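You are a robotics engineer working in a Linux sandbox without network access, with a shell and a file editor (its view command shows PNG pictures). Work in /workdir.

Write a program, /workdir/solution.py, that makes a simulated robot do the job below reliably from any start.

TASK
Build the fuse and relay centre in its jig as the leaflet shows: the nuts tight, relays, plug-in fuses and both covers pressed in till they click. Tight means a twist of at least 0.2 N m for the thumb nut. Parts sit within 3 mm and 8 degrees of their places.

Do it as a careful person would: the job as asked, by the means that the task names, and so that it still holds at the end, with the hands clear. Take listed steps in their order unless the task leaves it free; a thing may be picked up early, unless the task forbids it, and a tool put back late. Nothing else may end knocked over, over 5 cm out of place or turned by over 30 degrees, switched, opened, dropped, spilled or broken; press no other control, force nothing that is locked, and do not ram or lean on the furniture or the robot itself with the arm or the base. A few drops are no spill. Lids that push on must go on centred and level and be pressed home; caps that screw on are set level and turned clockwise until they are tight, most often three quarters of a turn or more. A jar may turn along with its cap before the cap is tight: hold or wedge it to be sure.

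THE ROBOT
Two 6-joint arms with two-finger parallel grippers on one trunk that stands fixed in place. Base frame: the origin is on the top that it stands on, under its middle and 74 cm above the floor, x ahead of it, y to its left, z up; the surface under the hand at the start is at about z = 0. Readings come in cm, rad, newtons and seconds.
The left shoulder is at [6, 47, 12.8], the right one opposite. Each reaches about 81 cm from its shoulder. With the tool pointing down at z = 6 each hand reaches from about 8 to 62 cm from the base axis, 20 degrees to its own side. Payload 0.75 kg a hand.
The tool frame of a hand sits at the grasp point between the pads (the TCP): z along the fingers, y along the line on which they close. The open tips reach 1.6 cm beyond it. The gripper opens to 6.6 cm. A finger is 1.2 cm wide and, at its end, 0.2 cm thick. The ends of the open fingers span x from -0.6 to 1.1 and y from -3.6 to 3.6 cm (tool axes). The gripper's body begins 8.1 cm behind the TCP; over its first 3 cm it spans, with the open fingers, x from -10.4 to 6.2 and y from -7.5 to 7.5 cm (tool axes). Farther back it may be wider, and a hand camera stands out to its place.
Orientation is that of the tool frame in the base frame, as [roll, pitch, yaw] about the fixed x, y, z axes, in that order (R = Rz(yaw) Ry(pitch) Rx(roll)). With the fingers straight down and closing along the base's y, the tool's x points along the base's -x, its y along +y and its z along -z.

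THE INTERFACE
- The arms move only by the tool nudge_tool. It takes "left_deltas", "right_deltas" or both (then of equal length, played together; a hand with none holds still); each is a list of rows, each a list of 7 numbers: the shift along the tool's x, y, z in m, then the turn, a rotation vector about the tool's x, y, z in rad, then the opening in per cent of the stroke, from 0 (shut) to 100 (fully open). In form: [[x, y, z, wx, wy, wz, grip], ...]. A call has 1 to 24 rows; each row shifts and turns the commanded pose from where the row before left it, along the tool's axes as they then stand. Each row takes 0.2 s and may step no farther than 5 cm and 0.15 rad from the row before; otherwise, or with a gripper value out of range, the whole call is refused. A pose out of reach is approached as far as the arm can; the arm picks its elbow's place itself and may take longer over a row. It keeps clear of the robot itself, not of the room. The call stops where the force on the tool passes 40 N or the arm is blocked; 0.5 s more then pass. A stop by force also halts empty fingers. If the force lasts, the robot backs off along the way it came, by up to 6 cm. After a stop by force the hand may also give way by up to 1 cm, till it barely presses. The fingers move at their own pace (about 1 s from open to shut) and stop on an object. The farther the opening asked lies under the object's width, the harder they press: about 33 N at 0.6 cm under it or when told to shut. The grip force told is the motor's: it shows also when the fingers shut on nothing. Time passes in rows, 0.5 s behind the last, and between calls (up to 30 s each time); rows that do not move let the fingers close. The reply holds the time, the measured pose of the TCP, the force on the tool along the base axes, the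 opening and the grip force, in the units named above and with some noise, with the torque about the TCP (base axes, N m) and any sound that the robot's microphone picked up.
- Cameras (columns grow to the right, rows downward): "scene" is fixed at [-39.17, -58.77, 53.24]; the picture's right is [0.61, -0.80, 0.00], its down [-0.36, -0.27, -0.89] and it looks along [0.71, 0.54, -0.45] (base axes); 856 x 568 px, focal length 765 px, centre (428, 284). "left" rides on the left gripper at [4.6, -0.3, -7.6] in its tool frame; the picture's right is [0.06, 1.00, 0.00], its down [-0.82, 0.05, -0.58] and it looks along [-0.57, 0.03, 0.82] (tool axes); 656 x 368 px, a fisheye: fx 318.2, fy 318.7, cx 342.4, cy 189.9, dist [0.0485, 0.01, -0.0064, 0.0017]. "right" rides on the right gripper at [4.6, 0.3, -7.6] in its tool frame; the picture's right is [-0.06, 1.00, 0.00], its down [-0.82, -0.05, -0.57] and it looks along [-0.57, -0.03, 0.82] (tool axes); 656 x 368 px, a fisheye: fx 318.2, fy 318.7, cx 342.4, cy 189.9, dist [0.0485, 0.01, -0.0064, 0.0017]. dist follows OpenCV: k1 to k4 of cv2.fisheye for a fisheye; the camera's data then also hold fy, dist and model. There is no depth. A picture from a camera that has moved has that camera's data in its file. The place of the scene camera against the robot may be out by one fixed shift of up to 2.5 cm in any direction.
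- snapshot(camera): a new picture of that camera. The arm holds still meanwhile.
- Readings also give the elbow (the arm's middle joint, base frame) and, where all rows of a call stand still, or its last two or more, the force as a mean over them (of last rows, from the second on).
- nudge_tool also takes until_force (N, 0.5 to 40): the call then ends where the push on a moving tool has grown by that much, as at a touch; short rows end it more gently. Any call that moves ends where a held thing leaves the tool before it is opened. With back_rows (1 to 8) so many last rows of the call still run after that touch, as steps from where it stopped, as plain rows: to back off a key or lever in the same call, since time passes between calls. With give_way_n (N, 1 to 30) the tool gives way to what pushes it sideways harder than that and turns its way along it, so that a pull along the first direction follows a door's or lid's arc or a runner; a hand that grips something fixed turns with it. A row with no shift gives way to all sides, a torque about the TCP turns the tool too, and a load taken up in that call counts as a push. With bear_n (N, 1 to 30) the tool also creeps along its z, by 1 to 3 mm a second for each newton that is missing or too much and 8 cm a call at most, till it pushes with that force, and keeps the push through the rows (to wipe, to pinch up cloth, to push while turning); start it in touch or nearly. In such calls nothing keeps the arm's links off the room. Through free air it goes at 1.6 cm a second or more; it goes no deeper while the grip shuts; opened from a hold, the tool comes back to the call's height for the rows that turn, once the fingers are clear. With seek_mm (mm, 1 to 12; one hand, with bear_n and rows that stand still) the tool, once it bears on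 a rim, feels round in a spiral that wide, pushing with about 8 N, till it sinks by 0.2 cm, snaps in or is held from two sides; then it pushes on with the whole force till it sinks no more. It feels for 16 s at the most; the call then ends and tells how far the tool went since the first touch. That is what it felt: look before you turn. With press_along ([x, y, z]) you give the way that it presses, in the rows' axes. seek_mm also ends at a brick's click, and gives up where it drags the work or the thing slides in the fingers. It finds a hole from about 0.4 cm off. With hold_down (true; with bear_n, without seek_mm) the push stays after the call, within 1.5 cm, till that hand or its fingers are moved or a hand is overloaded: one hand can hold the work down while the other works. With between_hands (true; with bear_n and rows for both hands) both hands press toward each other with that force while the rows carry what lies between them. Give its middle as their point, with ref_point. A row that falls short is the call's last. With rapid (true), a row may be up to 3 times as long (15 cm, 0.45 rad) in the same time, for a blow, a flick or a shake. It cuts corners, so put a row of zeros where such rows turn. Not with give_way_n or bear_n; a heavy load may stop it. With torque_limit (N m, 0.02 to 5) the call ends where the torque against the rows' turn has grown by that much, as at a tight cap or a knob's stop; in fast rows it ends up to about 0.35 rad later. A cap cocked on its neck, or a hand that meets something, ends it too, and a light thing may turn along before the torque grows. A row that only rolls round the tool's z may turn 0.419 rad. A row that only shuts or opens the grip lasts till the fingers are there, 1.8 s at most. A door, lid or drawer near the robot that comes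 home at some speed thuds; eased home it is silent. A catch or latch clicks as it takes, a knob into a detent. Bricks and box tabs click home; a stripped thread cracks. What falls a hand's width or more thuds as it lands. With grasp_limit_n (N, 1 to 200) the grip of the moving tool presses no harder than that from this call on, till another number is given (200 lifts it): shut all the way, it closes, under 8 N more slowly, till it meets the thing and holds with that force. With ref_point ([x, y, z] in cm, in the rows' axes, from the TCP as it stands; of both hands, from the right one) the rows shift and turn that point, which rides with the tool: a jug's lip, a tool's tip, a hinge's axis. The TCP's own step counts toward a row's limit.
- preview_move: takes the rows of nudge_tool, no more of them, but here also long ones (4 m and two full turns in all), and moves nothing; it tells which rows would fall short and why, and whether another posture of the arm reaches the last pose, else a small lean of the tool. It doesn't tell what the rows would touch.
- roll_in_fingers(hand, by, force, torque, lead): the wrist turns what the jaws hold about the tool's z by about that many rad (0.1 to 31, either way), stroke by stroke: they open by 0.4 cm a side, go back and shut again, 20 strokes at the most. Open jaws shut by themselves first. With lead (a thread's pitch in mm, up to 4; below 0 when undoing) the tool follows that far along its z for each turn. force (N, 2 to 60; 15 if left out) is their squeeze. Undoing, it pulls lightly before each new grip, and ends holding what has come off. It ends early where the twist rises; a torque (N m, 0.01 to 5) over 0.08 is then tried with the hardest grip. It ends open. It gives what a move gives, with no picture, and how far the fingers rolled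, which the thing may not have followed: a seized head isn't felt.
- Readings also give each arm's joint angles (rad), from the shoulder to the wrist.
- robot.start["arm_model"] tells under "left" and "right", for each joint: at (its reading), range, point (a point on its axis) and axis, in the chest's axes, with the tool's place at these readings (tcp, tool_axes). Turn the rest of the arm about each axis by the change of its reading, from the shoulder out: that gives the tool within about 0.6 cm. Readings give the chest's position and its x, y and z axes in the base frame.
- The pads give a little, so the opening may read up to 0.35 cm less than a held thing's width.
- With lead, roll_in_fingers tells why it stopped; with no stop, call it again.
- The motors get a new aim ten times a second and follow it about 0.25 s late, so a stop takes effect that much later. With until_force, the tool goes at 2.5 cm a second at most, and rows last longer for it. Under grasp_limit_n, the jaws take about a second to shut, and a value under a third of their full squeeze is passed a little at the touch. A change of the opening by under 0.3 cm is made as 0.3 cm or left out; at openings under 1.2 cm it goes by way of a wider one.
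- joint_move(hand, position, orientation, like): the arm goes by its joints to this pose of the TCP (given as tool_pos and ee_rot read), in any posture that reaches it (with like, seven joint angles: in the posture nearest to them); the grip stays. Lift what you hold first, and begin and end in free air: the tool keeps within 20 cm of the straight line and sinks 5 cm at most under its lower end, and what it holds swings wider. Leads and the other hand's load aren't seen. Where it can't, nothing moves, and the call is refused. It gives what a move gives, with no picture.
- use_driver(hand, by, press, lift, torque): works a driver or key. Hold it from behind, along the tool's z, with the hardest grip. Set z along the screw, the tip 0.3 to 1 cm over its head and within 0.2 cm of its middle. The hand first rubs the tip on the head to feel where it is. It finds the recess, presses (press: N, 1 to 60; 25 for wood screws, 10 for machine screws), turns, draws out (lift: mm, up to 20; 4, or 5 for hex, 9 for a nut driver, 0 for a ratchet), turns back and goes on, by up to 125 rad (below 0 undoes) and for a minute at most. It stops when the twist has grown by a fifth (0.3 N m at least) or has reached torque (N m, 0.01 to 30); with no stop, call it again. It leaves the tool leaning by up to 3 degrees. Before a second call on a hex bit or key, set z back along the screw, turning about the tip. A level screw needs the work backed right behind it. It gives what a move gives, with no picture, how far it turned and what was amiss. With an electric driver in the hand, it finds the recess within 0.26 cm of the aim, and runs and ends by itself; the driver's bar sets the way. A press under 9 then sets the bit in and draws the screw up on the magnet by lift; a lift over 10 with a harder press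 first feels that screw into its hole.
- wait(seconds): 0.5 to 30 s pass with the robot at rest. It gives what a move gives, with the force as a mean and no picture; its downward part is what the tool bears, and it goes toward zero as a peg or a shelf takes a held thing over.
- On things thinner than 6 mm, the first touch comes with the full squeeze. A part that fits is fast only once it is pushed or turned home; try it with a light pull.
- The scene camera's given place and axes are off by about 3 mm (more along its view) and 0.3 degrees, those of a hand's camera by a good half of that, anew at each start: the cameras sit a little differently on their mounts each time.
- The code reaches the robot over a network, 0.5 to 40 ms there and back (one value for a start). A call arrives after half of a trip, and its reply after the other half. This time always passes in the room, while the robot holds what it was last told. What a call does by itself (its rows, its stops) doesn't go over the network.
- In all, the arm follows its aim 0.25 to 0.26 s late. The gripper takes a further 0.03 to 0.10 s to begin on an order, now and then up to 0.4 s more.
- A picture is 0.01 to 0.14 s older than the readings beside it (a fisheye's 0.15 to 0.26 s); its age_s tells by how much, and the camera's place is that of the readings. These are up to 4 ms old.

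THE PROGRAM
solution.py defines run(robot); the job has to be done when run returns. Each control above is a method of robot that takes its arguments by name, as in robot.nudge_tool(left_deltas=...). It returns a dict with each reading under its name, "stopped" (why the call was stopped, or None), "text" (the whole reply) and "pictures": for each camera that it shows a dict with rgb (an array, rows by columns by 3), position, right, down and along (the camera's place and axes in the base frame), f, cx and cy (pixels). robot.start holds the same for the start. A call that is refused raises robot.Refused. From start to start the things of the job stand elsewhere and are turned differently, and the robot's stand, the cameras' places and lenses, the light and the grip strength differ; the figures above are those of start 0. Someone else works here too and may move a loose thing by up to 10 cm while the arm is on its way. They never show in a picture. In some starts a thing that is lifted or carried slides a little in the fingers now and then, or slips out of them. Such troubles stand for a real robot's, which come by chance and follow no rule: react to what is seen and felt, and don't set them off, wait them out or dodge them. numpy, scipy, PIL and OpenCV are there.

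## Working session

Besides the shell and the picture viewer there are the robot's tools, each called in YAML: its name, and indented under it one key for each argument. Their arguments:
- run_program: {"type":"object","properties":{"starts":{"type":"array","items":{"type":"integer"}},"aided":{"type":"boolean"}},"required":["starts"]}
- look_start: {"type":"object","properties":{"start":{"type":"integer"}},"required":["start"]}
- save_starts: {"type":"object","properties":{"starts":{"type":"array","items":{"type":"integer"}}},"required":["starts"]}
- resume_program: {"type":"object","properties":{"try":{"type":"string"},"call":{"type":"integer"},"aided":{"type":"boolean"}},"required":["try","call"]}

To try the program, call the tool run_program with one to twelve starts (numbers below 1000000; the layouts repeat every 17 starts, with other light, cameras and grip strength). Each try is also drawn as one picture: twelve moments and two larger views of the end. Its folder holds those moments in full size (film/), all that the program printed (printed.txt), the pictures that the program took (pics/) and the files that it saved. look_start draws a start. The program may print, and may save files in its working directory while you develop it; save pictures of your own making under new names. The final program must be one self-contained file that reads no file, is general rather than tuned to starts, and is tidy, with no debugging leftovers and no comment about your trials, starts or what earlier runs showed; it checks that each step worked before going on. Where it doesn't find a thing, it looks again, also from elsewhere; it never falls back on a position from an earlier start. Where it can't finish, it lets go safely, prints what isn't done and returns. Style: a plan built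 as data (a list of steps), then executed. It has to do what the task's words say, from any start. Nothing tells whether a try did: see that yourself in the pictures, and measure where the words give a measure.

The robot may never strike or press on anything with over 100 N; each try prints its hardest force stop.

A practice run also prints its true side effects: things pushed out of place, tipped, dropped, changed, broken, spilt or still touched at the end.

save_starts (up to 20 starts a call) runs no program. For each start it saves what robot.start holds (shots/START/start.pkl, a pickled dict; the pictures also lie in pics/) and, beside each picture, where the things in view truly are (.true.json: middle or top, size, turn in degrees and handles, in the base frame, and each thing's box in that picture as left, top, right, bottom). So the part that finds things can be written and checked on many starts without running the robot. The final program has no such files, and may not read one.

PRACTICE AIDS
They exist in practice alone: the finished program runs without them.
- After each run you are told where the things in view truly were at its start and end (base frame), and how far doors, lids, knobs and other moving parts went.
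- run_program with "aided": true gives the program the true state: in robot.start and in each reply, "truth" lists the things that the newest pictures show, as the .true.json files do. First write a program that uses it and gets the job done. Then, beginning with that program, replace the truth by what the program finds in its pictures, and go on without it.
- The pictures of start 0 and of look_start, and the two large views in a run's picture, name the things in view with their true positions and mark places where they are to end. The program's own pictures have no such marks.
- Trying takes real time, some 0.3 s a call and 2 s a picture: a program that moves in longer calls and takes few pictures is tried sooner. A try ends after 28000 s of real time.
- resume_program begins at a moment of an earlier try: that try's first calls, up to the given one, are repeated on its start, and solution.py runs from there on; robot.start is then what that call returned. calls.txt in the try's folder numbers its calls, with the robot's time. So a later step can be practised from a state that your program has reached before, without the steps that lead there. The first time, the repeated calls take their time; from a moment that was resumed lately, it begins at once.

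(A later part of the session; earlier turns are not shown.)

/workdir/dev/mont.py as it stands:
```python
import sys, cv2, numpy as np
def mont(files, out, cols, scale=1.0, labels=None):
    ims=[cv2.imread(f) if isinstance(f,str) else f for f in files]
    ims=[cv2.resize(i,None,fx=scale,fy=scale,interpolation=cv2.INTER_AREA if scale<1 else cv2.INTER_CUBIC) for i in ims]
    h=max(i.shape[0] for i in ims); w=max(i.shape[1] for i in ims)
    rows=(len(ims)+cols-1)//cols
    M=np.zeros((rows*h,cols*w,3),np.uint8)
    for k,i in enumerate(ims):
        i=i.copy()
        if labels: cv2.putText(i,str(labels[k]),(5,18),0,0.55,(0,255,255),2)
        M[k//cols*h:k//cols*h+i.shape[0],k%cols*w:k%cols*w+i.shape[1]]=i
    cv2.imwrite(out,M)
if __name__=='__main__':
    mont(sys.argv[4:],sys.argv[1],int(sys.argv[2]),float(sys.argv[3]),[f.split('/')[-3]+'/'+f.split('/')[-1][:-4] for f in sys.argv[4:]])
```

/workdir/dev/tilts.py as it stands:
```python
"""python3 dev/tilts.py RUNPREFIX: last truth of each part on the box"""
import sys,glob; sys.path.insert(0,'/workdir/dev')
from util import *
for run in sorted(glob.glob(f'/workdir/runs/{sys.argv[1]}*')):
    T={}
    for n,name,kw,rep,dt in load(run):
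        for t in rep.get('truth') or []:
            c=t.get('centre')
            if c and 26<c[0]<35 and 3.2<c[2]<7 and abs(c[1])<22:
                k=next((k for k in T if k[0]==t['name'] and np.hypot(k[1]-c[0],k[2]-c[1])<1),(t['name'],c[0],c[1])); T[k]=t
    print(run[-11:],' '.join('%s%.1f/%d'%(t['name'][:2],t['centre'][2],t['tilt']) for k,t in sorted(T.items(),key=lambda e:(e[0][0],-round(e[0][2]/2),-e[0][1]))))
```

run_program:
  starts: [1,2,3,4,5,6,7,8,9,10,11,12]
  aided: true

```text
start 1: the program ran to its end; ended at 2510 s after 1964 calls; force stops 3, the hardest at 40 N; side effects: none; picture: runs/034_start1/film.png
truly, at the start (base frame, cm): copper busbar middle [21.3, 14.4, 1.3], turned -25.0 degrees; strip fuse middle [20.1, 32.0, 1.5], turned 87.0 degrees; strip fuse middle [31.4, 40.5, 0.7], turned -51.0 degrees; power relay middle [30.5, -25.2, 1.8], turned -77.0 degrees; power relay middle [42.7, -16.9, 1.3], turned -19.0 degrees; micro relay middle [11.8, -12.4, 0.8], turned 44.0 degrees; micro relay middle [39.5, -6.5, 1.1], turned 0.0 degrees; plug-in fuse middle [8.2, -28.0, 0.5], turned 48.0 degrees; plug-in fuse middle [38.0, -24.7, 1.0], turned -90.0 degrees; plug-in fuse middle [16.2, -28.1, 0.5], turned 51.0 degrees; plug-in fuse middle [42.3, -49.8, 0.5], turned 106.0 degrees; plug-in fuse middle [32.6, -50.6, 0.5], turned 15.0 degrees; plug-in fuse middle [11.6, -18.4, 0.5], turned 174.0 degrees; thumb nut middle [19.3, 0.0, 1.1], turned 174.0 degrees; thumb nut middle [36.8, 13.3, 1.2], turned 142.0 degrees; thumb nut middle [42.4, 9.0, 1.1], turned 37.0 degrees
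truly, at the end (base frame, cm): copper busbar middle [30.5, 4.2, 4.7], turned -90.0 degrees; strip fuse middle [33.1, 1.6, 4.6], turned 89.0 degrees; strip fuse middle [28.0, 1.6, 4.6], turned -90.0 degrees; power relay middle [33.1, -6.8, 3.7], turned -90.0 degrees; power relay middle [27.9, -6.8, 3.7], turned -90.0 degrees; micro relay middle [27.9, -11.0, 3.6], turned -90.0 degrees; micro relay middle [33.1, -11.0, 3.7], turned -90.0 degrees; plug-in fuse middle [33.1, -14.1, 3.4], turned -90.0 degrees; plug-in fuse middle [27.8, -16.7, 3.4], turned -90.0 degrees; plug-in fuse middle [27.9, -14.1, 3.4], turned -90.0 degrees; plug-in fuse middle [33.1, -19.3, 3.4], turned -90.0 degrees; plug-in fuse middle [33.1, -16.7, 3.4], turned -90.0 degrees; plug-in fuse middle [27.8, -19.3, 3.4], turned -90.0 degrees; thumb nut middle [27.9, 4.2, 5.5], turned -23.0 degrees; thumb nut middle [33.1, 4.2, 5.5], turned -72.0 degrees; thumb nut middle [33.1, -0.9, 5.5], turned -35.0 degrees
END troubles 2 t=2510 calls=1964 cpu=194 real=4310

start 2: the program ran to its end; ended at 373 s after 285 calls; force stops 0; side effects: none; picture: runs/034_start2/film.png
truly, at the start (base frame, cm): copper busbar middle [26.4, 41.2, 1.5], turned -67.0 degrees; strip fuse middle [17.9, 2.1, 0.7], turned 127.0 degrees; strip fuse middle [25.8, 28.7, 1.5], turned 87.0 degrees; power relay middle [39.6, -14.0, 1.8], turned 0.0 degrees; power relay middle [7.7, -20.9, 1.3], turned -67.0 degrees; micro relay middle [24.0, -40.4, 0.8], turned -49.0 degrees; micro relay middle [15.7, -8.5, 0.8], turned 44.0 degrees; plug-in fuse middle [8.6, -30.3, 0.5], turned 154.0 degrees; plug-in fuse middle [19.9, -35.2, 1.7], turned 180.0 degrees; plug-in fuse middle [40.8, -0.7, 0.5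], turned 83.0 degrees; plug-in fuse middle [15.1, -14.3, 0.5], turned -134.0 degrees; plug-in fuse middle [37.2, -42.3, 0.5], turned -95.0 degrees; plug-in fuse middle [31.3, -42.9, 0.5], turned -35.0 degrees; thumb nut middle [3.1, 14.7, 1.1], turned -41.0 degrees; thumb nut middle [42.0, 16.6, 1.1], turned 16.0 degrees; thumb nut middle [31.1, 23.4, 1.2], turned -174.0 degrees
truly, at the end (base frame, cm): copper busbar middle [30.6, 14.2, 4.7], turned -90.0 degrees; strip fuse middle [33.2, 11.6, 4.6], turned 90.0 degrees; strip fuse middle [27.9, 11.6, 4.6], turned 90.0 degrees; power relay middle [39.6, -14.0, 1.8], turned 0.0 degrees; power relay middle [7.7, -20.9, 1.3], turned -67.0 degrees; micro relay middle [24.0, -40.4, 0.8], turned -49.0 degrees; micro relay middle [15.7, -8.5, 0.8], turned 44.0 degrees; plug-in fuse middle [8.6, -30.3, 0.5], turned 154.0 degrees; plug-in fuse middle [19.9, -35.2, 1.7], turned 180.0 degrees; plug-in fuse middle [40.8, -0.7, 0.5], turned 83.0 degrees; plug-in fuse middle [15.1, -14.3, 0.5], turned -134.0 degrees; plug-in fuse middle [37.2, -42.3, 0.5], turned -95.0 degrees; plug-in fuse middle [31.3, -42.9, 0.5], turned -35.0 degrees; thumb nut middle [3.1, 14.7, 1.1], turned -41.0 degrees; thumb nut middle [42.0, 16.6, 1.1], turned 16.0 degrees; thumb nut middle [31.1, 23.4, 1.2], turned -174.0 degrees
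STOPPED thumb nut 1, far row: the arm fell short
Stopped at thumb nut 1, far row: the arm fell short. Not done: 
END troubles 10 t=373 calls=285 cpu=53 real=622

start 3: the program ran to its end; ended at 1923 s after 1567 calls; force stops 11, the hardest at 52 N; side effects: none; picture: runs/034_start3/film.png
truly, at the start (base frame, cm): copper busbar middle [26.1, 40.2, 1.5], turned 147.0 degrees; strip fuse middle [18.4, 30.0, 0.7], turned -97.0 degrees; strip fuse middle [44.3, 35.3, 0.8], turned 12.0 degrees; power relay middle [7.9, -7.8, 1.3], turned -58.0 degrees; power relay middle [14.8, -0.5, 1.3], turned -152.0 degrees; micro relay middle [35.5, -41.7, 0.8], turned -167.0 degrees; micro relay middle [1.6, -22.9, 0.8], turned 91.0 degrees; plug-in fuse middle [13.1, -15.9, 0.5], turned 38.0 degrees; plug-in fuse middle [19.0, -16.1, 0.5], turned -129.0 degrees; plug-in fuse middle [42.6, -15.1, 0.5], turned 137.0 degrees; plug-in fuse middle [12.2, -23.8, 0.5], turned -144.0 degrees; plug-in fuse middle [44.2, -5.9, 0.5], turned 37.0 degrees; plug-in fuse middle [10.7, -31.7, 0.5], turned -125.0 degrees; thumb nut middle [21.5, 20.6, 1.2], turned -155.0 degrees; thumb nut middle [16.9, 10.3, 1.1], turned 46.0 degrees; thumb nut middle [43.0, 14.7, 1.1], turned -47.0 degrees
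truly, at the end (base frame, cm): copper busbar middle [30.5, 14.1, 4.7], turned 90.0 degrees; strip fuse middle [33.1, 11.5, 4.6], turned -90.0 degrees; strip fuse middle [27.9, 11.6, 4.6], turned -90.0 degrees; power relay middle [33.1, 3.2, 3.7], turned -90.0 degrees; power relay middle [27.9, 3.2, 3.7], turned -90.0 degrees; micro relay middle [33.1, -1.0, 3.7], turned -90.0 degrees; micro relay middle [27.9, -1.0, 3.7], turned -90.0 degrees; plug-in fuse middle [33.1, -4.1, 3.4], turned -90.0 degrees; plug-in fuse middle [27.9, -6.7, 3.4], turned -90.0 degrees; plug-in fuse middle [42.6, -15.1, 0.5], turned 137.0 degrees; plug-in fuse middle [27.9, -4.1, 3.4], turned -90.0 degrees; plug-in fuse middle [33.1, -6.7, 3.4], turned -90.0 degrees; plug-in fuse middle [10.7, -31.7, 0.5], turned -125.0 degrees; thumb nut middle [33.1, 14.1, 5.5], turned -4.0 degrees; thumb nut middle [27.9, 14.1, 5.5], turned 179.0 degrees; thumb nut middle [27.9, 9.0, 5.5], turned 122.0 degrees
STOPPED 20 A fuse, near row: it did not click
Stopped at 20 A fuse, near row: it did not click. Not done: 
END troubles 12 t=1923 calls=1567 cpu=91 real=3511

start 4: the program ran to its end; ended at 318 s after 203 calls; force stops 0; side effects: none; picture: runs/034_start4/film.png
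truly, at the start (base frame, cm): copper busbar middle [20.2, 40.6, 0.7], turned -109.0 degrees; strip fuse middle [45.9, 33.9, 0.7], turned -149.0 degrees; strip fuse middle [13.7, 31.0, 0.7], turned 172.0 degrees; power relay middle [40.8, -16.8, 1.3], turned -68.0 degrees; power relay middle [20.1, -17.8, 1.3], turned 66.0 degrees; micro relay middle [19.4, -22.2, 0.8], turned 168.0 degrees; micro relay middle [14.5, 0.5, 0.8], turned 50.0 degrees; plug-in fuse middle [26.9, -54.7, 0.5], turned -27.0 degrees; plug-in fuse middle [8.6, -16.1, 0.5], turned -175.0 degrees; plug-in fuse middle [20.6, -9.8, 0.5], turned -125.0 degrees; plug-in fuse middle [15.9, -27.3, 0.5], turned -106.0 degrees; plug-in fuse middle [14.5, -36.4, 0.5], turned -83.0 degrees; plug-in fuse middle [27.7, -27.8, 0.5], turned -151.0 degrees; thumb nut middle [55.5, 18.2, 1.1], turned -11.0 degrees; thumb nut middle [21.8, 29.3, 1.9], turned -166.0 degrees; thumb nut middle [15.9, 8.4, 1.1], turned 163.0 degrees
truly, at the end (base frame, cm): copper busbar middle [20.2, 40.6, 0.7], turned -109.0 degrees; strip fuse middle [45.9, 33.9, 0.7], turned -149.0 degrees; strip fuse middle [13.7, 31.0, 0.7], turned 172.0 degrees; power relay middle [40.8, -16.8, 1.3], turned -68.0 degrees; power relay middle [20.1, -17.8, 1.3], turned 66.0 degrees; micro relay middle [19.4, -22.2, 0.8], turned 168.0 degrees; micro relay middle [14.5, 0.5, 0.8], turned 50.0 degrees; plug-in fuse middle [26.9, -54.7, 0.5], turned -27.0 degrees; plug-in fuse middle [8.6, -16.1, 0.5], turned -175.0 degrees; plug-in fuse middle [20.6, -9.8, 0.5], turned -125.0 degrees; plug-in fuse middle [15.9, -27.3, 0.5], turned -106.0 degrees; plug-in fuse middle [14.5, -36.4, 0.5], turned -83.0 degrees; plug-in fuse middle [27.7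, -27.8, 0.5], turned -151.0 degrees; thumb nut middle [55.5, 18.2, 1.1], turned -11.0 degrees; thumb nut middle [21.8, 29.3, 1.9], turned -166.0 degrees; thumb nut middle [15.9, 8.4, 1.1], turned 163.0 degrees
STOPPED busbar: the arm fell short
Stopped at busbar: the arm fell short. Not done: 
END troubles 10 t=318 calls=203 cpu=60 real=528

start 5: the program ran to its end; ended at 2138 s after 1659 calls; force stops 6, the hardest at 47 N; side effects: none; picture: runs/034_start5/film.png
truly, at the start (base frame, cm): copper busbar middle [48.2, 30.6, 0.7], turned 135.0 degrees; strip fuse middle [25.6, 26.5, 1.7], turned -23.0 degrees; strip fuse middle [16.7, 19.6, 0.7], turned -3.0 degrees; power relay middle [14.4, 8.5, 1.3], turned -39.0 degrees; power relay middle [23.5, -39.7, 1.3], turned 144.0 degrees; micro relay middle [16.9, 0.5, 0.8], turned -72.0 degrees; micro relay middle [43.9, 8.0, 0.8], turned 28.0 degrees; plug-in fuse middle [12.3, -7.7, 0.5], turned -65.0 degrees; plug-in fuse middle [15.6, -25.4, 0.5], turned 105.0 degrees; plug-in fuse middle [46.9, -39.8, 0.5], turned -68.0 degrees; plug-in fuse middle [20.6, -15.3, 0.5], turned -45.0 degrees; plug-in fuse middle [43.7, -9.5, 0.5], turned 63.0 degrees; plug-in fuse middle [39.3, -2.3, 1.0], turned 0.0 degrees; thumb nut middle [36.8, 55.2, 1.1], turned 180.0 degrees; thumb nut middle [20.1, 50.7, 1.1], turned 113.0 degrees; thumb nut middle [7.4, 21.6, 1.1], turned 160.0 degrees
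truly, at the end (base frame, cm): copper busbar middle [30.5, 14.1, 4.7], turned -90.0 degrees; strip fuse middle [33.2, 11.6, 4.6], turned -90.0 degrees; strip fuse middle [28.0, 11.6, 4.6], turned -90.0 degrees; power relay middle [28.0, 3.3, 3.7], turned -90.0 degrees; power relay middle [33.2, 3.2, 3.7], turned -90.0 degrees; micro relay middle [33.2, -1.0, 3.7], turned -90.0 degrees; micro relay middle [27.9, -0.9, 3.7], turned -90.0 degrees; plug-in fuse middle [27.9, -6.6, 3.4], turned -90.0 degrees; plug-in fuse middle [33.2, -4.1, 3.4], turned -90.0 degrees; plug-in fuse middle [33.2, -9.3, 3.4], turned -90.0 degrees; plug-in fuse middle [27.9, -4.0, 3.4], turned -90.0 degrees; plug-in fuse middle [33.2, -6.7, 3.4], turned -90.0 degrees; plug-in fuse middle [28.0, -9.2, 3.4], turned -90.0 degrees; thumb nut middle [28.0, 9.1, 5.5], turned -39.0 degrees; thumb nut middle [33.2, 14.2, 5.5], turned -46.0 degrees; thumb nut middle [28.0, 14.2, 5.5], turned 82.0 degrees
END troubles 3 t=2138 calls=1659 cpu=100 real=3928

start 6: the program ran to its end; ended at 2157 s after 1742 calls; force stops 2, the hardest at 41 N; side effects: none; picture: runs/034_start6/film.png
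truly, at the start (base frame, cm): copper busbar middle [41.4, 12.2, 1.2], turned -170.0 degrees; strip fuse middle [39.3, 21.0, 1.6], turned 153.0 degrees; strip fuse middle [28.8, 34.9, 1.0], turned 172.0 degrees; power relay middle [2.5, -25.8, 1.3], turned -81.0 degrees; power relay middle [43.0, -50.8, 1.3], turned -76.0 degrees; micro relay middle [45.1, -23.4, 0.8], turned -55.0 degrees; micro relay middle [43.4, -5.6, 0.8], turned 96.0 degrees; plug-in fuse middle [17.7, -8.9, 0.5], turned 135.0 degrees; plug-in fuse middle [36.8, -27.4, 0.5], turned -173.0 degrees; plug-in fuse middle [23.1, -25.0, 0.9], turned -90.0 degrees; plug-in fuse middle [29.0, -25.1, 1.0], turned -90.0 degrees; plug-in fuse middle [34.8, -52.8, 0.5], turned 162.0 degrees; plug-in fuse middle [59.7, -50.6, 0.5], turned 130.0 degrees; thumb nut middle [18.3, 1.4, 1.1], turned 48.0 degrees; thumb nut middle [32.2, 26.7, 1.9], turned 86.0 degrees; thumb nut middle [9.6, -0.2, 1.1], turned -66.0 degrees
truly, at the end (base frame, cm): copper busbar middle [30.5, 4.3, 4.7], turned -90.0 degrees; strip fuse middle [33.1, 1.6, 4.6], turned 90.0 degrees; strip fuse middle [27.9, 1.6, 4.6], turned 90.0 degrees; power relay middle [33.1, -6.7, 3.7], turned -90.0 degrees; power relay middle [27.9, -6.8, 3.7], turned -90.0 degrees; micro relay middle [33.1, -10.9, 3.7], turned -90.0 degrees; micro relay middle [28.0, -11.0, 3.7], turned -90.0 degrees; plug-in fuse middle [27.9, -16.7, 3.5], turned -90.0 degrees; plug-in fuse middle [33.2, -14.0, 3.4], turned -90.0 degrees; plug-in fuse middle [27.9, -14.1, 3.5], turned -90.0 degrees; plug-in fuse middle [33.1, -19.2, 3.4], turned -90.0 degrees; plug-in fuse middle [33.1, -16.6, 3.4], turned -90.0 degrees; plug-in fuse middle [27.9, -19.3, 3.4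], turned -90.0 degrees; thumb nut middle [33.1, -0.9, 5.5], turned -66.0 degrees; thumb nut middle [27.9, 4.2, 5.5], turned -25.0 degrees; thumb nut middle [27.9, -0.9, 5.5], turned 129.0 degrees
END troubles 8 t=2157 calls=1742 cpu=102 real=3929

start 7: the program ran to its end; ended at 858 s after 713 calls; force stops 1, the hardest at 40 N; side effects: none; picture: runs/034_start7/film.png
truly, at the start (base frame, cm): copper busbar middle [34.5, 35.4, 1.8], turned 1.0 degrees; strip fuse middle [41.7, 12.6, 0.7], turned -15.0 degrees; strip fuse middle [17.9, 6.3, 0.7], turned 76.0 degrees; power relay middle [21.6, -14.8, 1.8], turned 165.0 degrees; power relay middle [28.3, -53.4, 1.3], turned 44.0 degrees; micro relay middle [3.2, -26.9, 0.8], turned 145.0 degrees; micro relay middle [13.7, -15.4, 0.8], turned 86.0 degrees; plug-in fuse middle [15.1, -30.2, 0.5], turned 74.0 degrees; plug-in fuse middle [19.1, -22.8, 0.5], turned 174.0 degrees; plug-in fuse middle [17.0, -39.4, 0.5], turned -91.0 degrees; plug-in fuse middle [8.5, -14.7, 0.5], turned -42.0 degrees; plug-in fuse middle [47.2, -34.5, 0.5], turned -155.0 degrees; plug-in fuse middle [64.7, -32.4, 0.5], turned 92.0 degrees; thumb nut middle [9.7, 33.4, 1.1], turned 8.0 degrees; thumb nut middle [14.5, 23.8, 1.1], turned 116.0 degrees; thumb nut middle [44.9, 35.0, 1.9], turned -173.0 degrees
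truly, at the end (base frame, cm): copper busbar middle [30.4, 4.2, 4.7], turned -90.0 degrees; strip fuse middle [33.0, 1.5, 4.6], turned -90.0 degrees; strip fuse middle [27.9, 1.6, 4.6], turned 90.0 degrees; power relay middle [21.6, -14.8, 1.8], turned 165.0 degrees; power relay middle [28.3, -53.4, 1.3], turned 44.0 degrees; micro relay middle [3.2, -26.9, 0.8], turned 145.0 degrees; micro relay middle [13.7, -15.4, 0.8], turned 86.0 degrees; plug-in fuse middle [15.1, -30.2, 0.5], turned 74.0 degrees; plug-in fuse middle [19.1, -22.8, 0.5], turned 174.0 degrees; plug-in fuse middle [17.0, -39.4, 0.5], turned -91.0 degrees; plug-in fuse middle [8.5, -14.7, 0.5], turned -42.0 degrees; plug-in fuse middle [47.2, -34.5, 0.5], turned -155.0 degrees; plug-in fuse middle [64.7, -32.4, 0.5], turned 92.0 degrees; thumb nut middle [33.0, 4.1, 5.5], turned -63.0 degrees; thumb nut middle [27.8, 4.1, 5.5], turned 55.0 degrees; thumb nut middle [44.9, 35.0, 1.9], turned -173.0 degrees
STOPPED thumb nut 2, far row: stopped in row 3 (left hand): the held thing left the tool; the commanded pose is now the measured one
Stopped at thumb nut 2, far row: stopped in row 3 (left hand): the held thing left the tool; the commanded pose is now the measured one. Not done: 
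END troubles 11 t=858 calls=713 cpu=58 real=1395

start 8: the program ran to its end; ended at 355 s after 285 calls; force stops 0; side effects: none; picture: runs/034_start8/film.png
truly, at the start (base frame, cm): copper busbar middle [21.3, 16.8, 0.7], turned -104.0 degrees; strip fuse middle [17.7, 8.1, 0.7], turned -68.0 degrees; strip fuse middle [50.2, 23.9, 0.7], turned 3.0 degrees; power relay middle [10.3, -5.0, 1.3], turned -138.0 degrees; power relay middle [16.6, -17.3, 1.3], turned -175.0 degrees; micro relay middle [11.1, -34.8, 0.8], turned 60.0 degrees; micro relay middle [17.2, -1.5, 0.8], turned 114.0 degrees; plug-in fuse middle [7.3, -29.0, 0.5], turned -171.0 degrees; plug-in fuse middle [31.8, -47.1, 0.5], turned -178.0 degrees; plug-in fuse middle [64.4, -29.3, 0.5], turned 52.0 degrees; plug-in fuse middle [43.1, -17.3, 0.5], turned -66.0 degrees; plug-in fuse middle [25.6, -47.1, 0.5], turned 42.0 degrees; plug-in fuse middle [46.0, -5.1, 0.5], turned 137.0 degrees; thumb nut middle [16.7, 38.8, 1.1], turned 89.0 degrees; thumb nut middle [41.0, 23.2, 1.9], turned -96.0 degrees; thumb nut middle [12.1, 26.5, 1.1], turned 92.0 degrees
truly, at the end (base frame, cm): copper busbar middle [30.6, 9.2, 4.7], turned -90.0 degrees; strip fuse middle [33.1, 6.6, 4.6], turned -90.0 degrees; strip fuse middle [28.0, 6.7, 4.6], turned 90.0 degrees; power relay middle [10.3, -5.0, 1.3], turned -138.0 degrees; power relay middle [16.6, -17.3, 1.3], turned -175.0 degrees; micro relay middle [11.1, -34.8, 0.8], turned 60.0 degrees; micro relay middle [17.2, -1.5, 0.8], turned 114.0 degrees; plug-in fuse middle [7.3, -29.0, 0.5], turned -171.0 degrees; plug-in fuse middle [31.8, -47.1, 0.5], turned -178.0 degrees; plug-in fuse middle [64.4, -29.3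, 0.5], turned 52.0 degrees; plug-in fuse middle [43.1, -17.3, 0.5], turned -66.0 degrees; plug-in fuse middle [25.6, -47.1, 0.5], turned 42.0 degrees; plug-in fuse middle [46.0, -5.1, 0.5], turned 137.0 degrees; thumb nut middle [16.7, 38.8, 1.1], turned 89.0 degrees; thumb nut middle [41.0, 23.2, 1.9], turned -96.0 degrees; thumb nut middle [12.1, 26.5, 1.1], turned 92.0 degrees
STOPPED thumb nut 1, far row: the arm fell short
Stopped at thumb nut 1, far row: the arm fell short. Not done: 
END troubles 10 t=355 calls=285 cpu=48 real=586

start 9: the program ran to its end; ended at 1914 s after 1533 calls; force stops 2, the hardest at 40 N; side effects: none; picture: runs/034_start9/film.png
truly, at the start (base frame, cm): copper busbar middle [24.9, 23.2, 1.5], turned 13.0 degrees; strip fuse middle [25.4, 47.8, 0.7], turned -130.0 degrees; strip fuse middle [34.2, 26.5, 1.6], turned 147.0 degrees; power relay middle [21.0, -7.2, 1.7], turned 157.0 degrees; power relay middle [43.8, -37.9, 1.3], turned 168.0 degrees; micro relay middle [39.7, -9.4, 1.0], turned -48.0 degrees; micro relay middle [32.2, -17.4, 0.8], turned -174.0 degrees; plug-in fuse middle [23.0, -13.9, 1.3], turned -143.0 degrees; plug-in fuse middle [46.2, -24.6, 0.5], turned -24.0 degrees; plug-in fuse middle [39.1, -18.0, 0.5], turned 89.0 degrees; plug-in fuse middle [13.1, -7.0, 0.5], turned 162.0 degrees; plug-in fuse middle [13.8, -13.6, 0.5], turned -85.0 degrees; plug-in fuse middle [21.5, 0.4, 0.7], turned -145.0 degrees; thumb nut middle [12.2, 30.6, 1.1], turned 104.0 degrees; thumb nut middle [16.6, 25.4, 1.1], turned -40.0 degrees; thumb nut middle [17.9, 8.5, 1.1], turned 147.0 degrees
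truly, at the end (base frame, cm): copper busbar middle [30.5, 14.2, 4.7], turned -90.0 degrees; strip fuse middle [33.1, 11.6, 4.6], turned 90.0 degrees; strip fuse middle [27.9, 11.6, 4.6], turned 90.0 degrees; power relay middle [27.9, 3.2, 3.7], turned -90.0 degrees; power relay middle [33.1, 3.2, 3.7], turned -90.0 degrees; micro relay middle [27.9, -1.0, 3.7], turned -90.0 degrees; micro relay middle [33.1, -1.0, 3.7], turned -90.0 degrees; plug-in fuse middle [33.1, -4.1, 3.4], turned -90.0 degrees; plug-in fuse middle [27.9, -6.7, 3.4], turned -90.0 degrees; plug-in fuse middle [33.1, -9.3, 3.4], turned -90.0 degrees; plug-in fuse middle [27.9, -4.1, 3.4], turned -90.0 degrees; plug-in fuse middle [33.1, -6.7, 3.4], turned -90.0 degrees; plug-in fuse middle [27.9, -9.3, 3.5], turned -90.0 degrees; thumb nut middle [33.1, 14.2, 5.5], turned 35.0 degrees; thumb nut middle [27.9, 14.2, 5.5], turned 119.0 degrees; thumb nut middle [27.9, 9.1, 5.5], turned 84.0 degrees
END troubles 1 t=1914 calls=1533 cpu=89 real=3568

start 10: the program ran to its end; ended at 2027 s after 1595 calls; force stops 2, the hardest at 40 N; side effects: none; picture: runs/034_start10/film.png
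truly, at the start (base frame, cm): copper busbar middle [15.3, 26.6, 0.7], turned -67.0 degrees; strip fuse middle [13.8, 0.8, 0.7], turned 92.0 degrees; strip fuse middle [18.6, 12.0, 0.7], turned -117.0 degrees; power relay middle [9.1, -21.4, 1.3], turned -176.0 degrees; power relay middle [61.1, -19.2, 1.3], turned 57.0 degrees; micro relay middle [38.4, -48.2, 0.8], turned -7.0 degrees; micro relay middle [45.7, 2.2, 0.8], turned -134.0 degrees; plug-in fuse middle [24.4, -50.1, 0.5], turned -106.0 degrees; plug-in fuse middle [16.2, -16.0, 0.5], turned -134.0 degrees; plug-in fuse middle [9.2, -8.4, 0.5], turned -113.0 degrees; plug-in fuse middle [31.4, -46.4, 0.5], turned -3.0 degrees; plug-in fuse middle [44.8, -10.9, 0.5], turned 23.0 degrees; plug-in fuse middle [18.5, -8.7, 0.5], turned -175.0 degrees; thumb nut middle [26.9, 18.3, 1.9], turned -177.0 degrees; thumb nut middle [9.4, 11.7, 1.1], turned -11.0 degrees; thumb nut middle [18.1, 42.5, 1.1], turned -73.0 degrees
truly, at the end (base frame, cm): copper busbar middle [30.5, 9.2, 4.7], turned -90.0 degrees; strip fuse middle [33.1, 6.6, 4.6], turned 90.0 degrees; strip fuse middle [27.9, 6.6, 4.6], turned -90.0 degrees; power relay middle [33.1, -1.8, 3.7], turned -90.0 degrees; power relay middle [27.9, -1.8, 3.7], turned -90.0 degrees; micro relay middle [33.1, -6.0, 3.7], turned -90.0 degrees; micro relay middle [27.9, -6.0, 3.7], turned -90.0 degrees; plug-in fuse middle [33.1, -9.1, 3.4], turned -90.0 degrees; plug-in fuse middle [27.9, -11.7, 3.5], turned -90.0 degrees; plug-in fuse middle [33.1, -14.3, 3.4], turned -90.0 degrees; plug-in fuse middle [27.9, -9.1, 3.4], turned -90.0 degrees; plug-in fuse middle [33.1, -11.7, 3.4], turned -90.0 degrees; plug-in fuse middle [27.9, -14.3, 3.4],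 turned -90.0 degrees; thumb nut middle [27.9, 9.1, 5.5], turned -171.0 degrees; thumb nut middle [33.1, 4.0, 5.5], turned -111.0 degrees; thumb nut middle [33.1, 9.1, 5.5], turned -139.0 degrees
END troubles 1 t=2027 calls=1595 cpu=90 real=3806

start 11: the program ran to its end; ended at 1840 s after 1473 calls; force stops 13, the hardest at 51 N; side effects: none; picture: runs/034_start11/film.png
truly, at the start (base frame, cm): copper busbar middle [16.7, 23.5, 0.7], turned -154.0 degrees; strip fuse middle [15.8, 0.7, 0.7], turned 149.0 degrees; strip fuse middle [43.8, 21.8, 0.8], turned 140.0 degrees; power relay middle [21.0, -17.4, 1.5], turned 179.0 degrees; power relay middle [33.3, -25.8, 1.3], turned -113.0 degrees; micro relay middle [37.0, -56.7, 0.8], turned -70.0 degrees; micro relay middle [14.3, -5.8, 0.8], turned -141.0 degrees; plug-in fuse middle [20.3, -7.6, 0.5], turned -23.0 degrees; plug-in fuse middle [43.1, -21.5, 0.5], turned -153.0 degrees; plug-in fuse middle [59.8, -34.4, 0.5], turned 70.0 degrees; plug-in fuse middle [43.5, -28.2, 0.5], turned 62.0 degrees; plug-in fuse middle [22.6, -54.3, 0.5], turned -75.0 degrees; plug-in fuse middle [21.7, -23.4, 0.7], turned -174.0 degrees; thumb nut middle [34.6, 31.6, 1.9], turned -69.0 degrees; thumb nut middle [27.4, 42.2, 1.1], turned 50.0 degrees; thumb nut middle [11.9, 13.7, 1.1], turned 171.0 degrees
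truly, at the end (base frame, cm): copper busbar middle [30.5, 4.1, 4.7], turned 90.0 degrees; strip fuse middle [33.1, 1.5, 4.6], turned 90.0 degrees; strip fuse middle [27.9, 1.5, 4.6], turned -90.0 degrees; power relay middle [33.0, -6.9, 3.7], turned -90.0 degrees; power relay middle [27.9, -6.9, 3.7], turned -90.0 degrees; micro relay middle [33.1, -11.1, 3.7], turned -90.0 degrees; micro relay middle [27.9, -11.1, 3.7], turned -90.0 degrees; plug-in fuse middle [33.0, -14.2, 3.4], turned -90.0 degrees; plug-in fuse middle [43.1, -21.5, 0.5], turned -153.0 degrees; plug-in fuse middle [59.8, -34.4, 0.5], turned 70.0 degrees; plug-in fuse middle [27.9, -14.2, 3.4], turned -90.0 degrees; plug-in fuse middle [33.0, -16.8, 3.4], turned -90.0 degrees; plug-in fuse middle [21.7, -23.4, 0.7], turned -174.0 degrees; thumb nut middle [27.9, 4.1, 5.5], turned 59.0 degrees; thumb nut middle [33.1, 4.1, 5.5], turned -67.0 degrees; thumb nut middle [33.1, -1.0, 5.5], turned 119.0 degrees
STOPPED 40 A fuse, far row: it did not click
Stopped at 40 A fuse, far row: it did not click. Not done: 
END troubles 11 t=1840 calls=1473 cpu=94 real=3337

start 12: the program ran to its end; ended at 1666 s after 1350 calls; force stops 11, the hardest at 54 N; side effects: none; picture: runs/034_start12/film.png
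truly, at the start (base frame, cm): copper busbar middle [18.4, 10.9, 0.7], turned 23.0 degrees; strip fuse middle [19.6, 48.3, 0.7], turned 118.0 degrees; strip fuse middle [30.7, 21.5, 1.1], turned 34.0 degrees; power relay middle [15.9, -4.7, 1.3], turned 18.0 degrees; power relay middle [34.5, -40.2, 1.3], turned -32.0 degrees; micro relay middle [19.3, -13.7, 0.8], turned 168.0 degrees; micro relay middle [44.5, 3.8, 0.8], turned 47.0 degrees; plug-in fuse middle [38.9, -15.7, 0.5], turned 71.0 degrees; plug-in fuse middle [12.6, -19.0, 0.5], turned 67.0 degrees; plug-in fuse middle [32.3, -46.7, 0.5], turned -158.0 degrees; plug-in fuse middle [9.8, 0.1, 0.5], turned 55.0 degrees; plug-in fuse middle [43.6, -3.2, 0.5], turned -7.0 degrees; plug-in fuse middle [29.2, -17.7, 0.5], turned -10.0 degrees; thumb nut middle [24.6, 21.8, 1.3], turned 177.0 degrees; thumb nut middle [12.8, 10.0, 1.1], turned 21.0 degrees; thumb nut middle [42.4, 9.2, 1.1], turned -112.0 degrees
truly, at the end (base frame, cm): copper busbar middle [30.5, 14.2, 4.7], turned -90.0 degrees; strip fuse middle [33.1, 11.7, 4.6], turned -90.0 degrees; strip fuse middle [27.9, 11.7, 4.6], turned -89.0 degrees; power relay middle [27.9, 3.3, 3.7], turned -90.0 degrees; power relay middle [33.1, 3.3, 3.7], turned -90.0 degrees; micro relay middle [33.1, -0.9, 3.6], turned -90.0 degrees; micro relay middle [27.9, -0.9, 3.6], turned -90.0 degrees; plug-in fuse middle [38.9, -15.7, 0.5], turned 71.0 degrees; plug-in fuse middle [33.1, -4.0, 3.4], turned -90.0 degrees; plug-in fuse middle [32.3, -46.7, 0.5], turned -158.0 degrees; plug-in fuse middle [9.8, 0.1, 0.5], turned 55.0 degrees; plug-in fuse middle [43.6, -3.2, 0.5], turned -7.0 degrees; plug-in fuse middle [29.2, -17.7, 0.5], turned -10.0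 degrees; thumb nut middle [27.9, 14.2, 5.5], turned 144.0 degrees; thumb nut middle [33.1, 9.1, 5.5], turned -77.0 degrees; thumb nut middle [27.9, 9.1, 5.5], turned -140.0 degrees
STOPPED 20 A fuse, far row: it did not click
Stopped at 20 A fuse, far row: it did not click. Not done: 
END troubles 12 t=1666 calls=1350 cpu=83 real=3054
```

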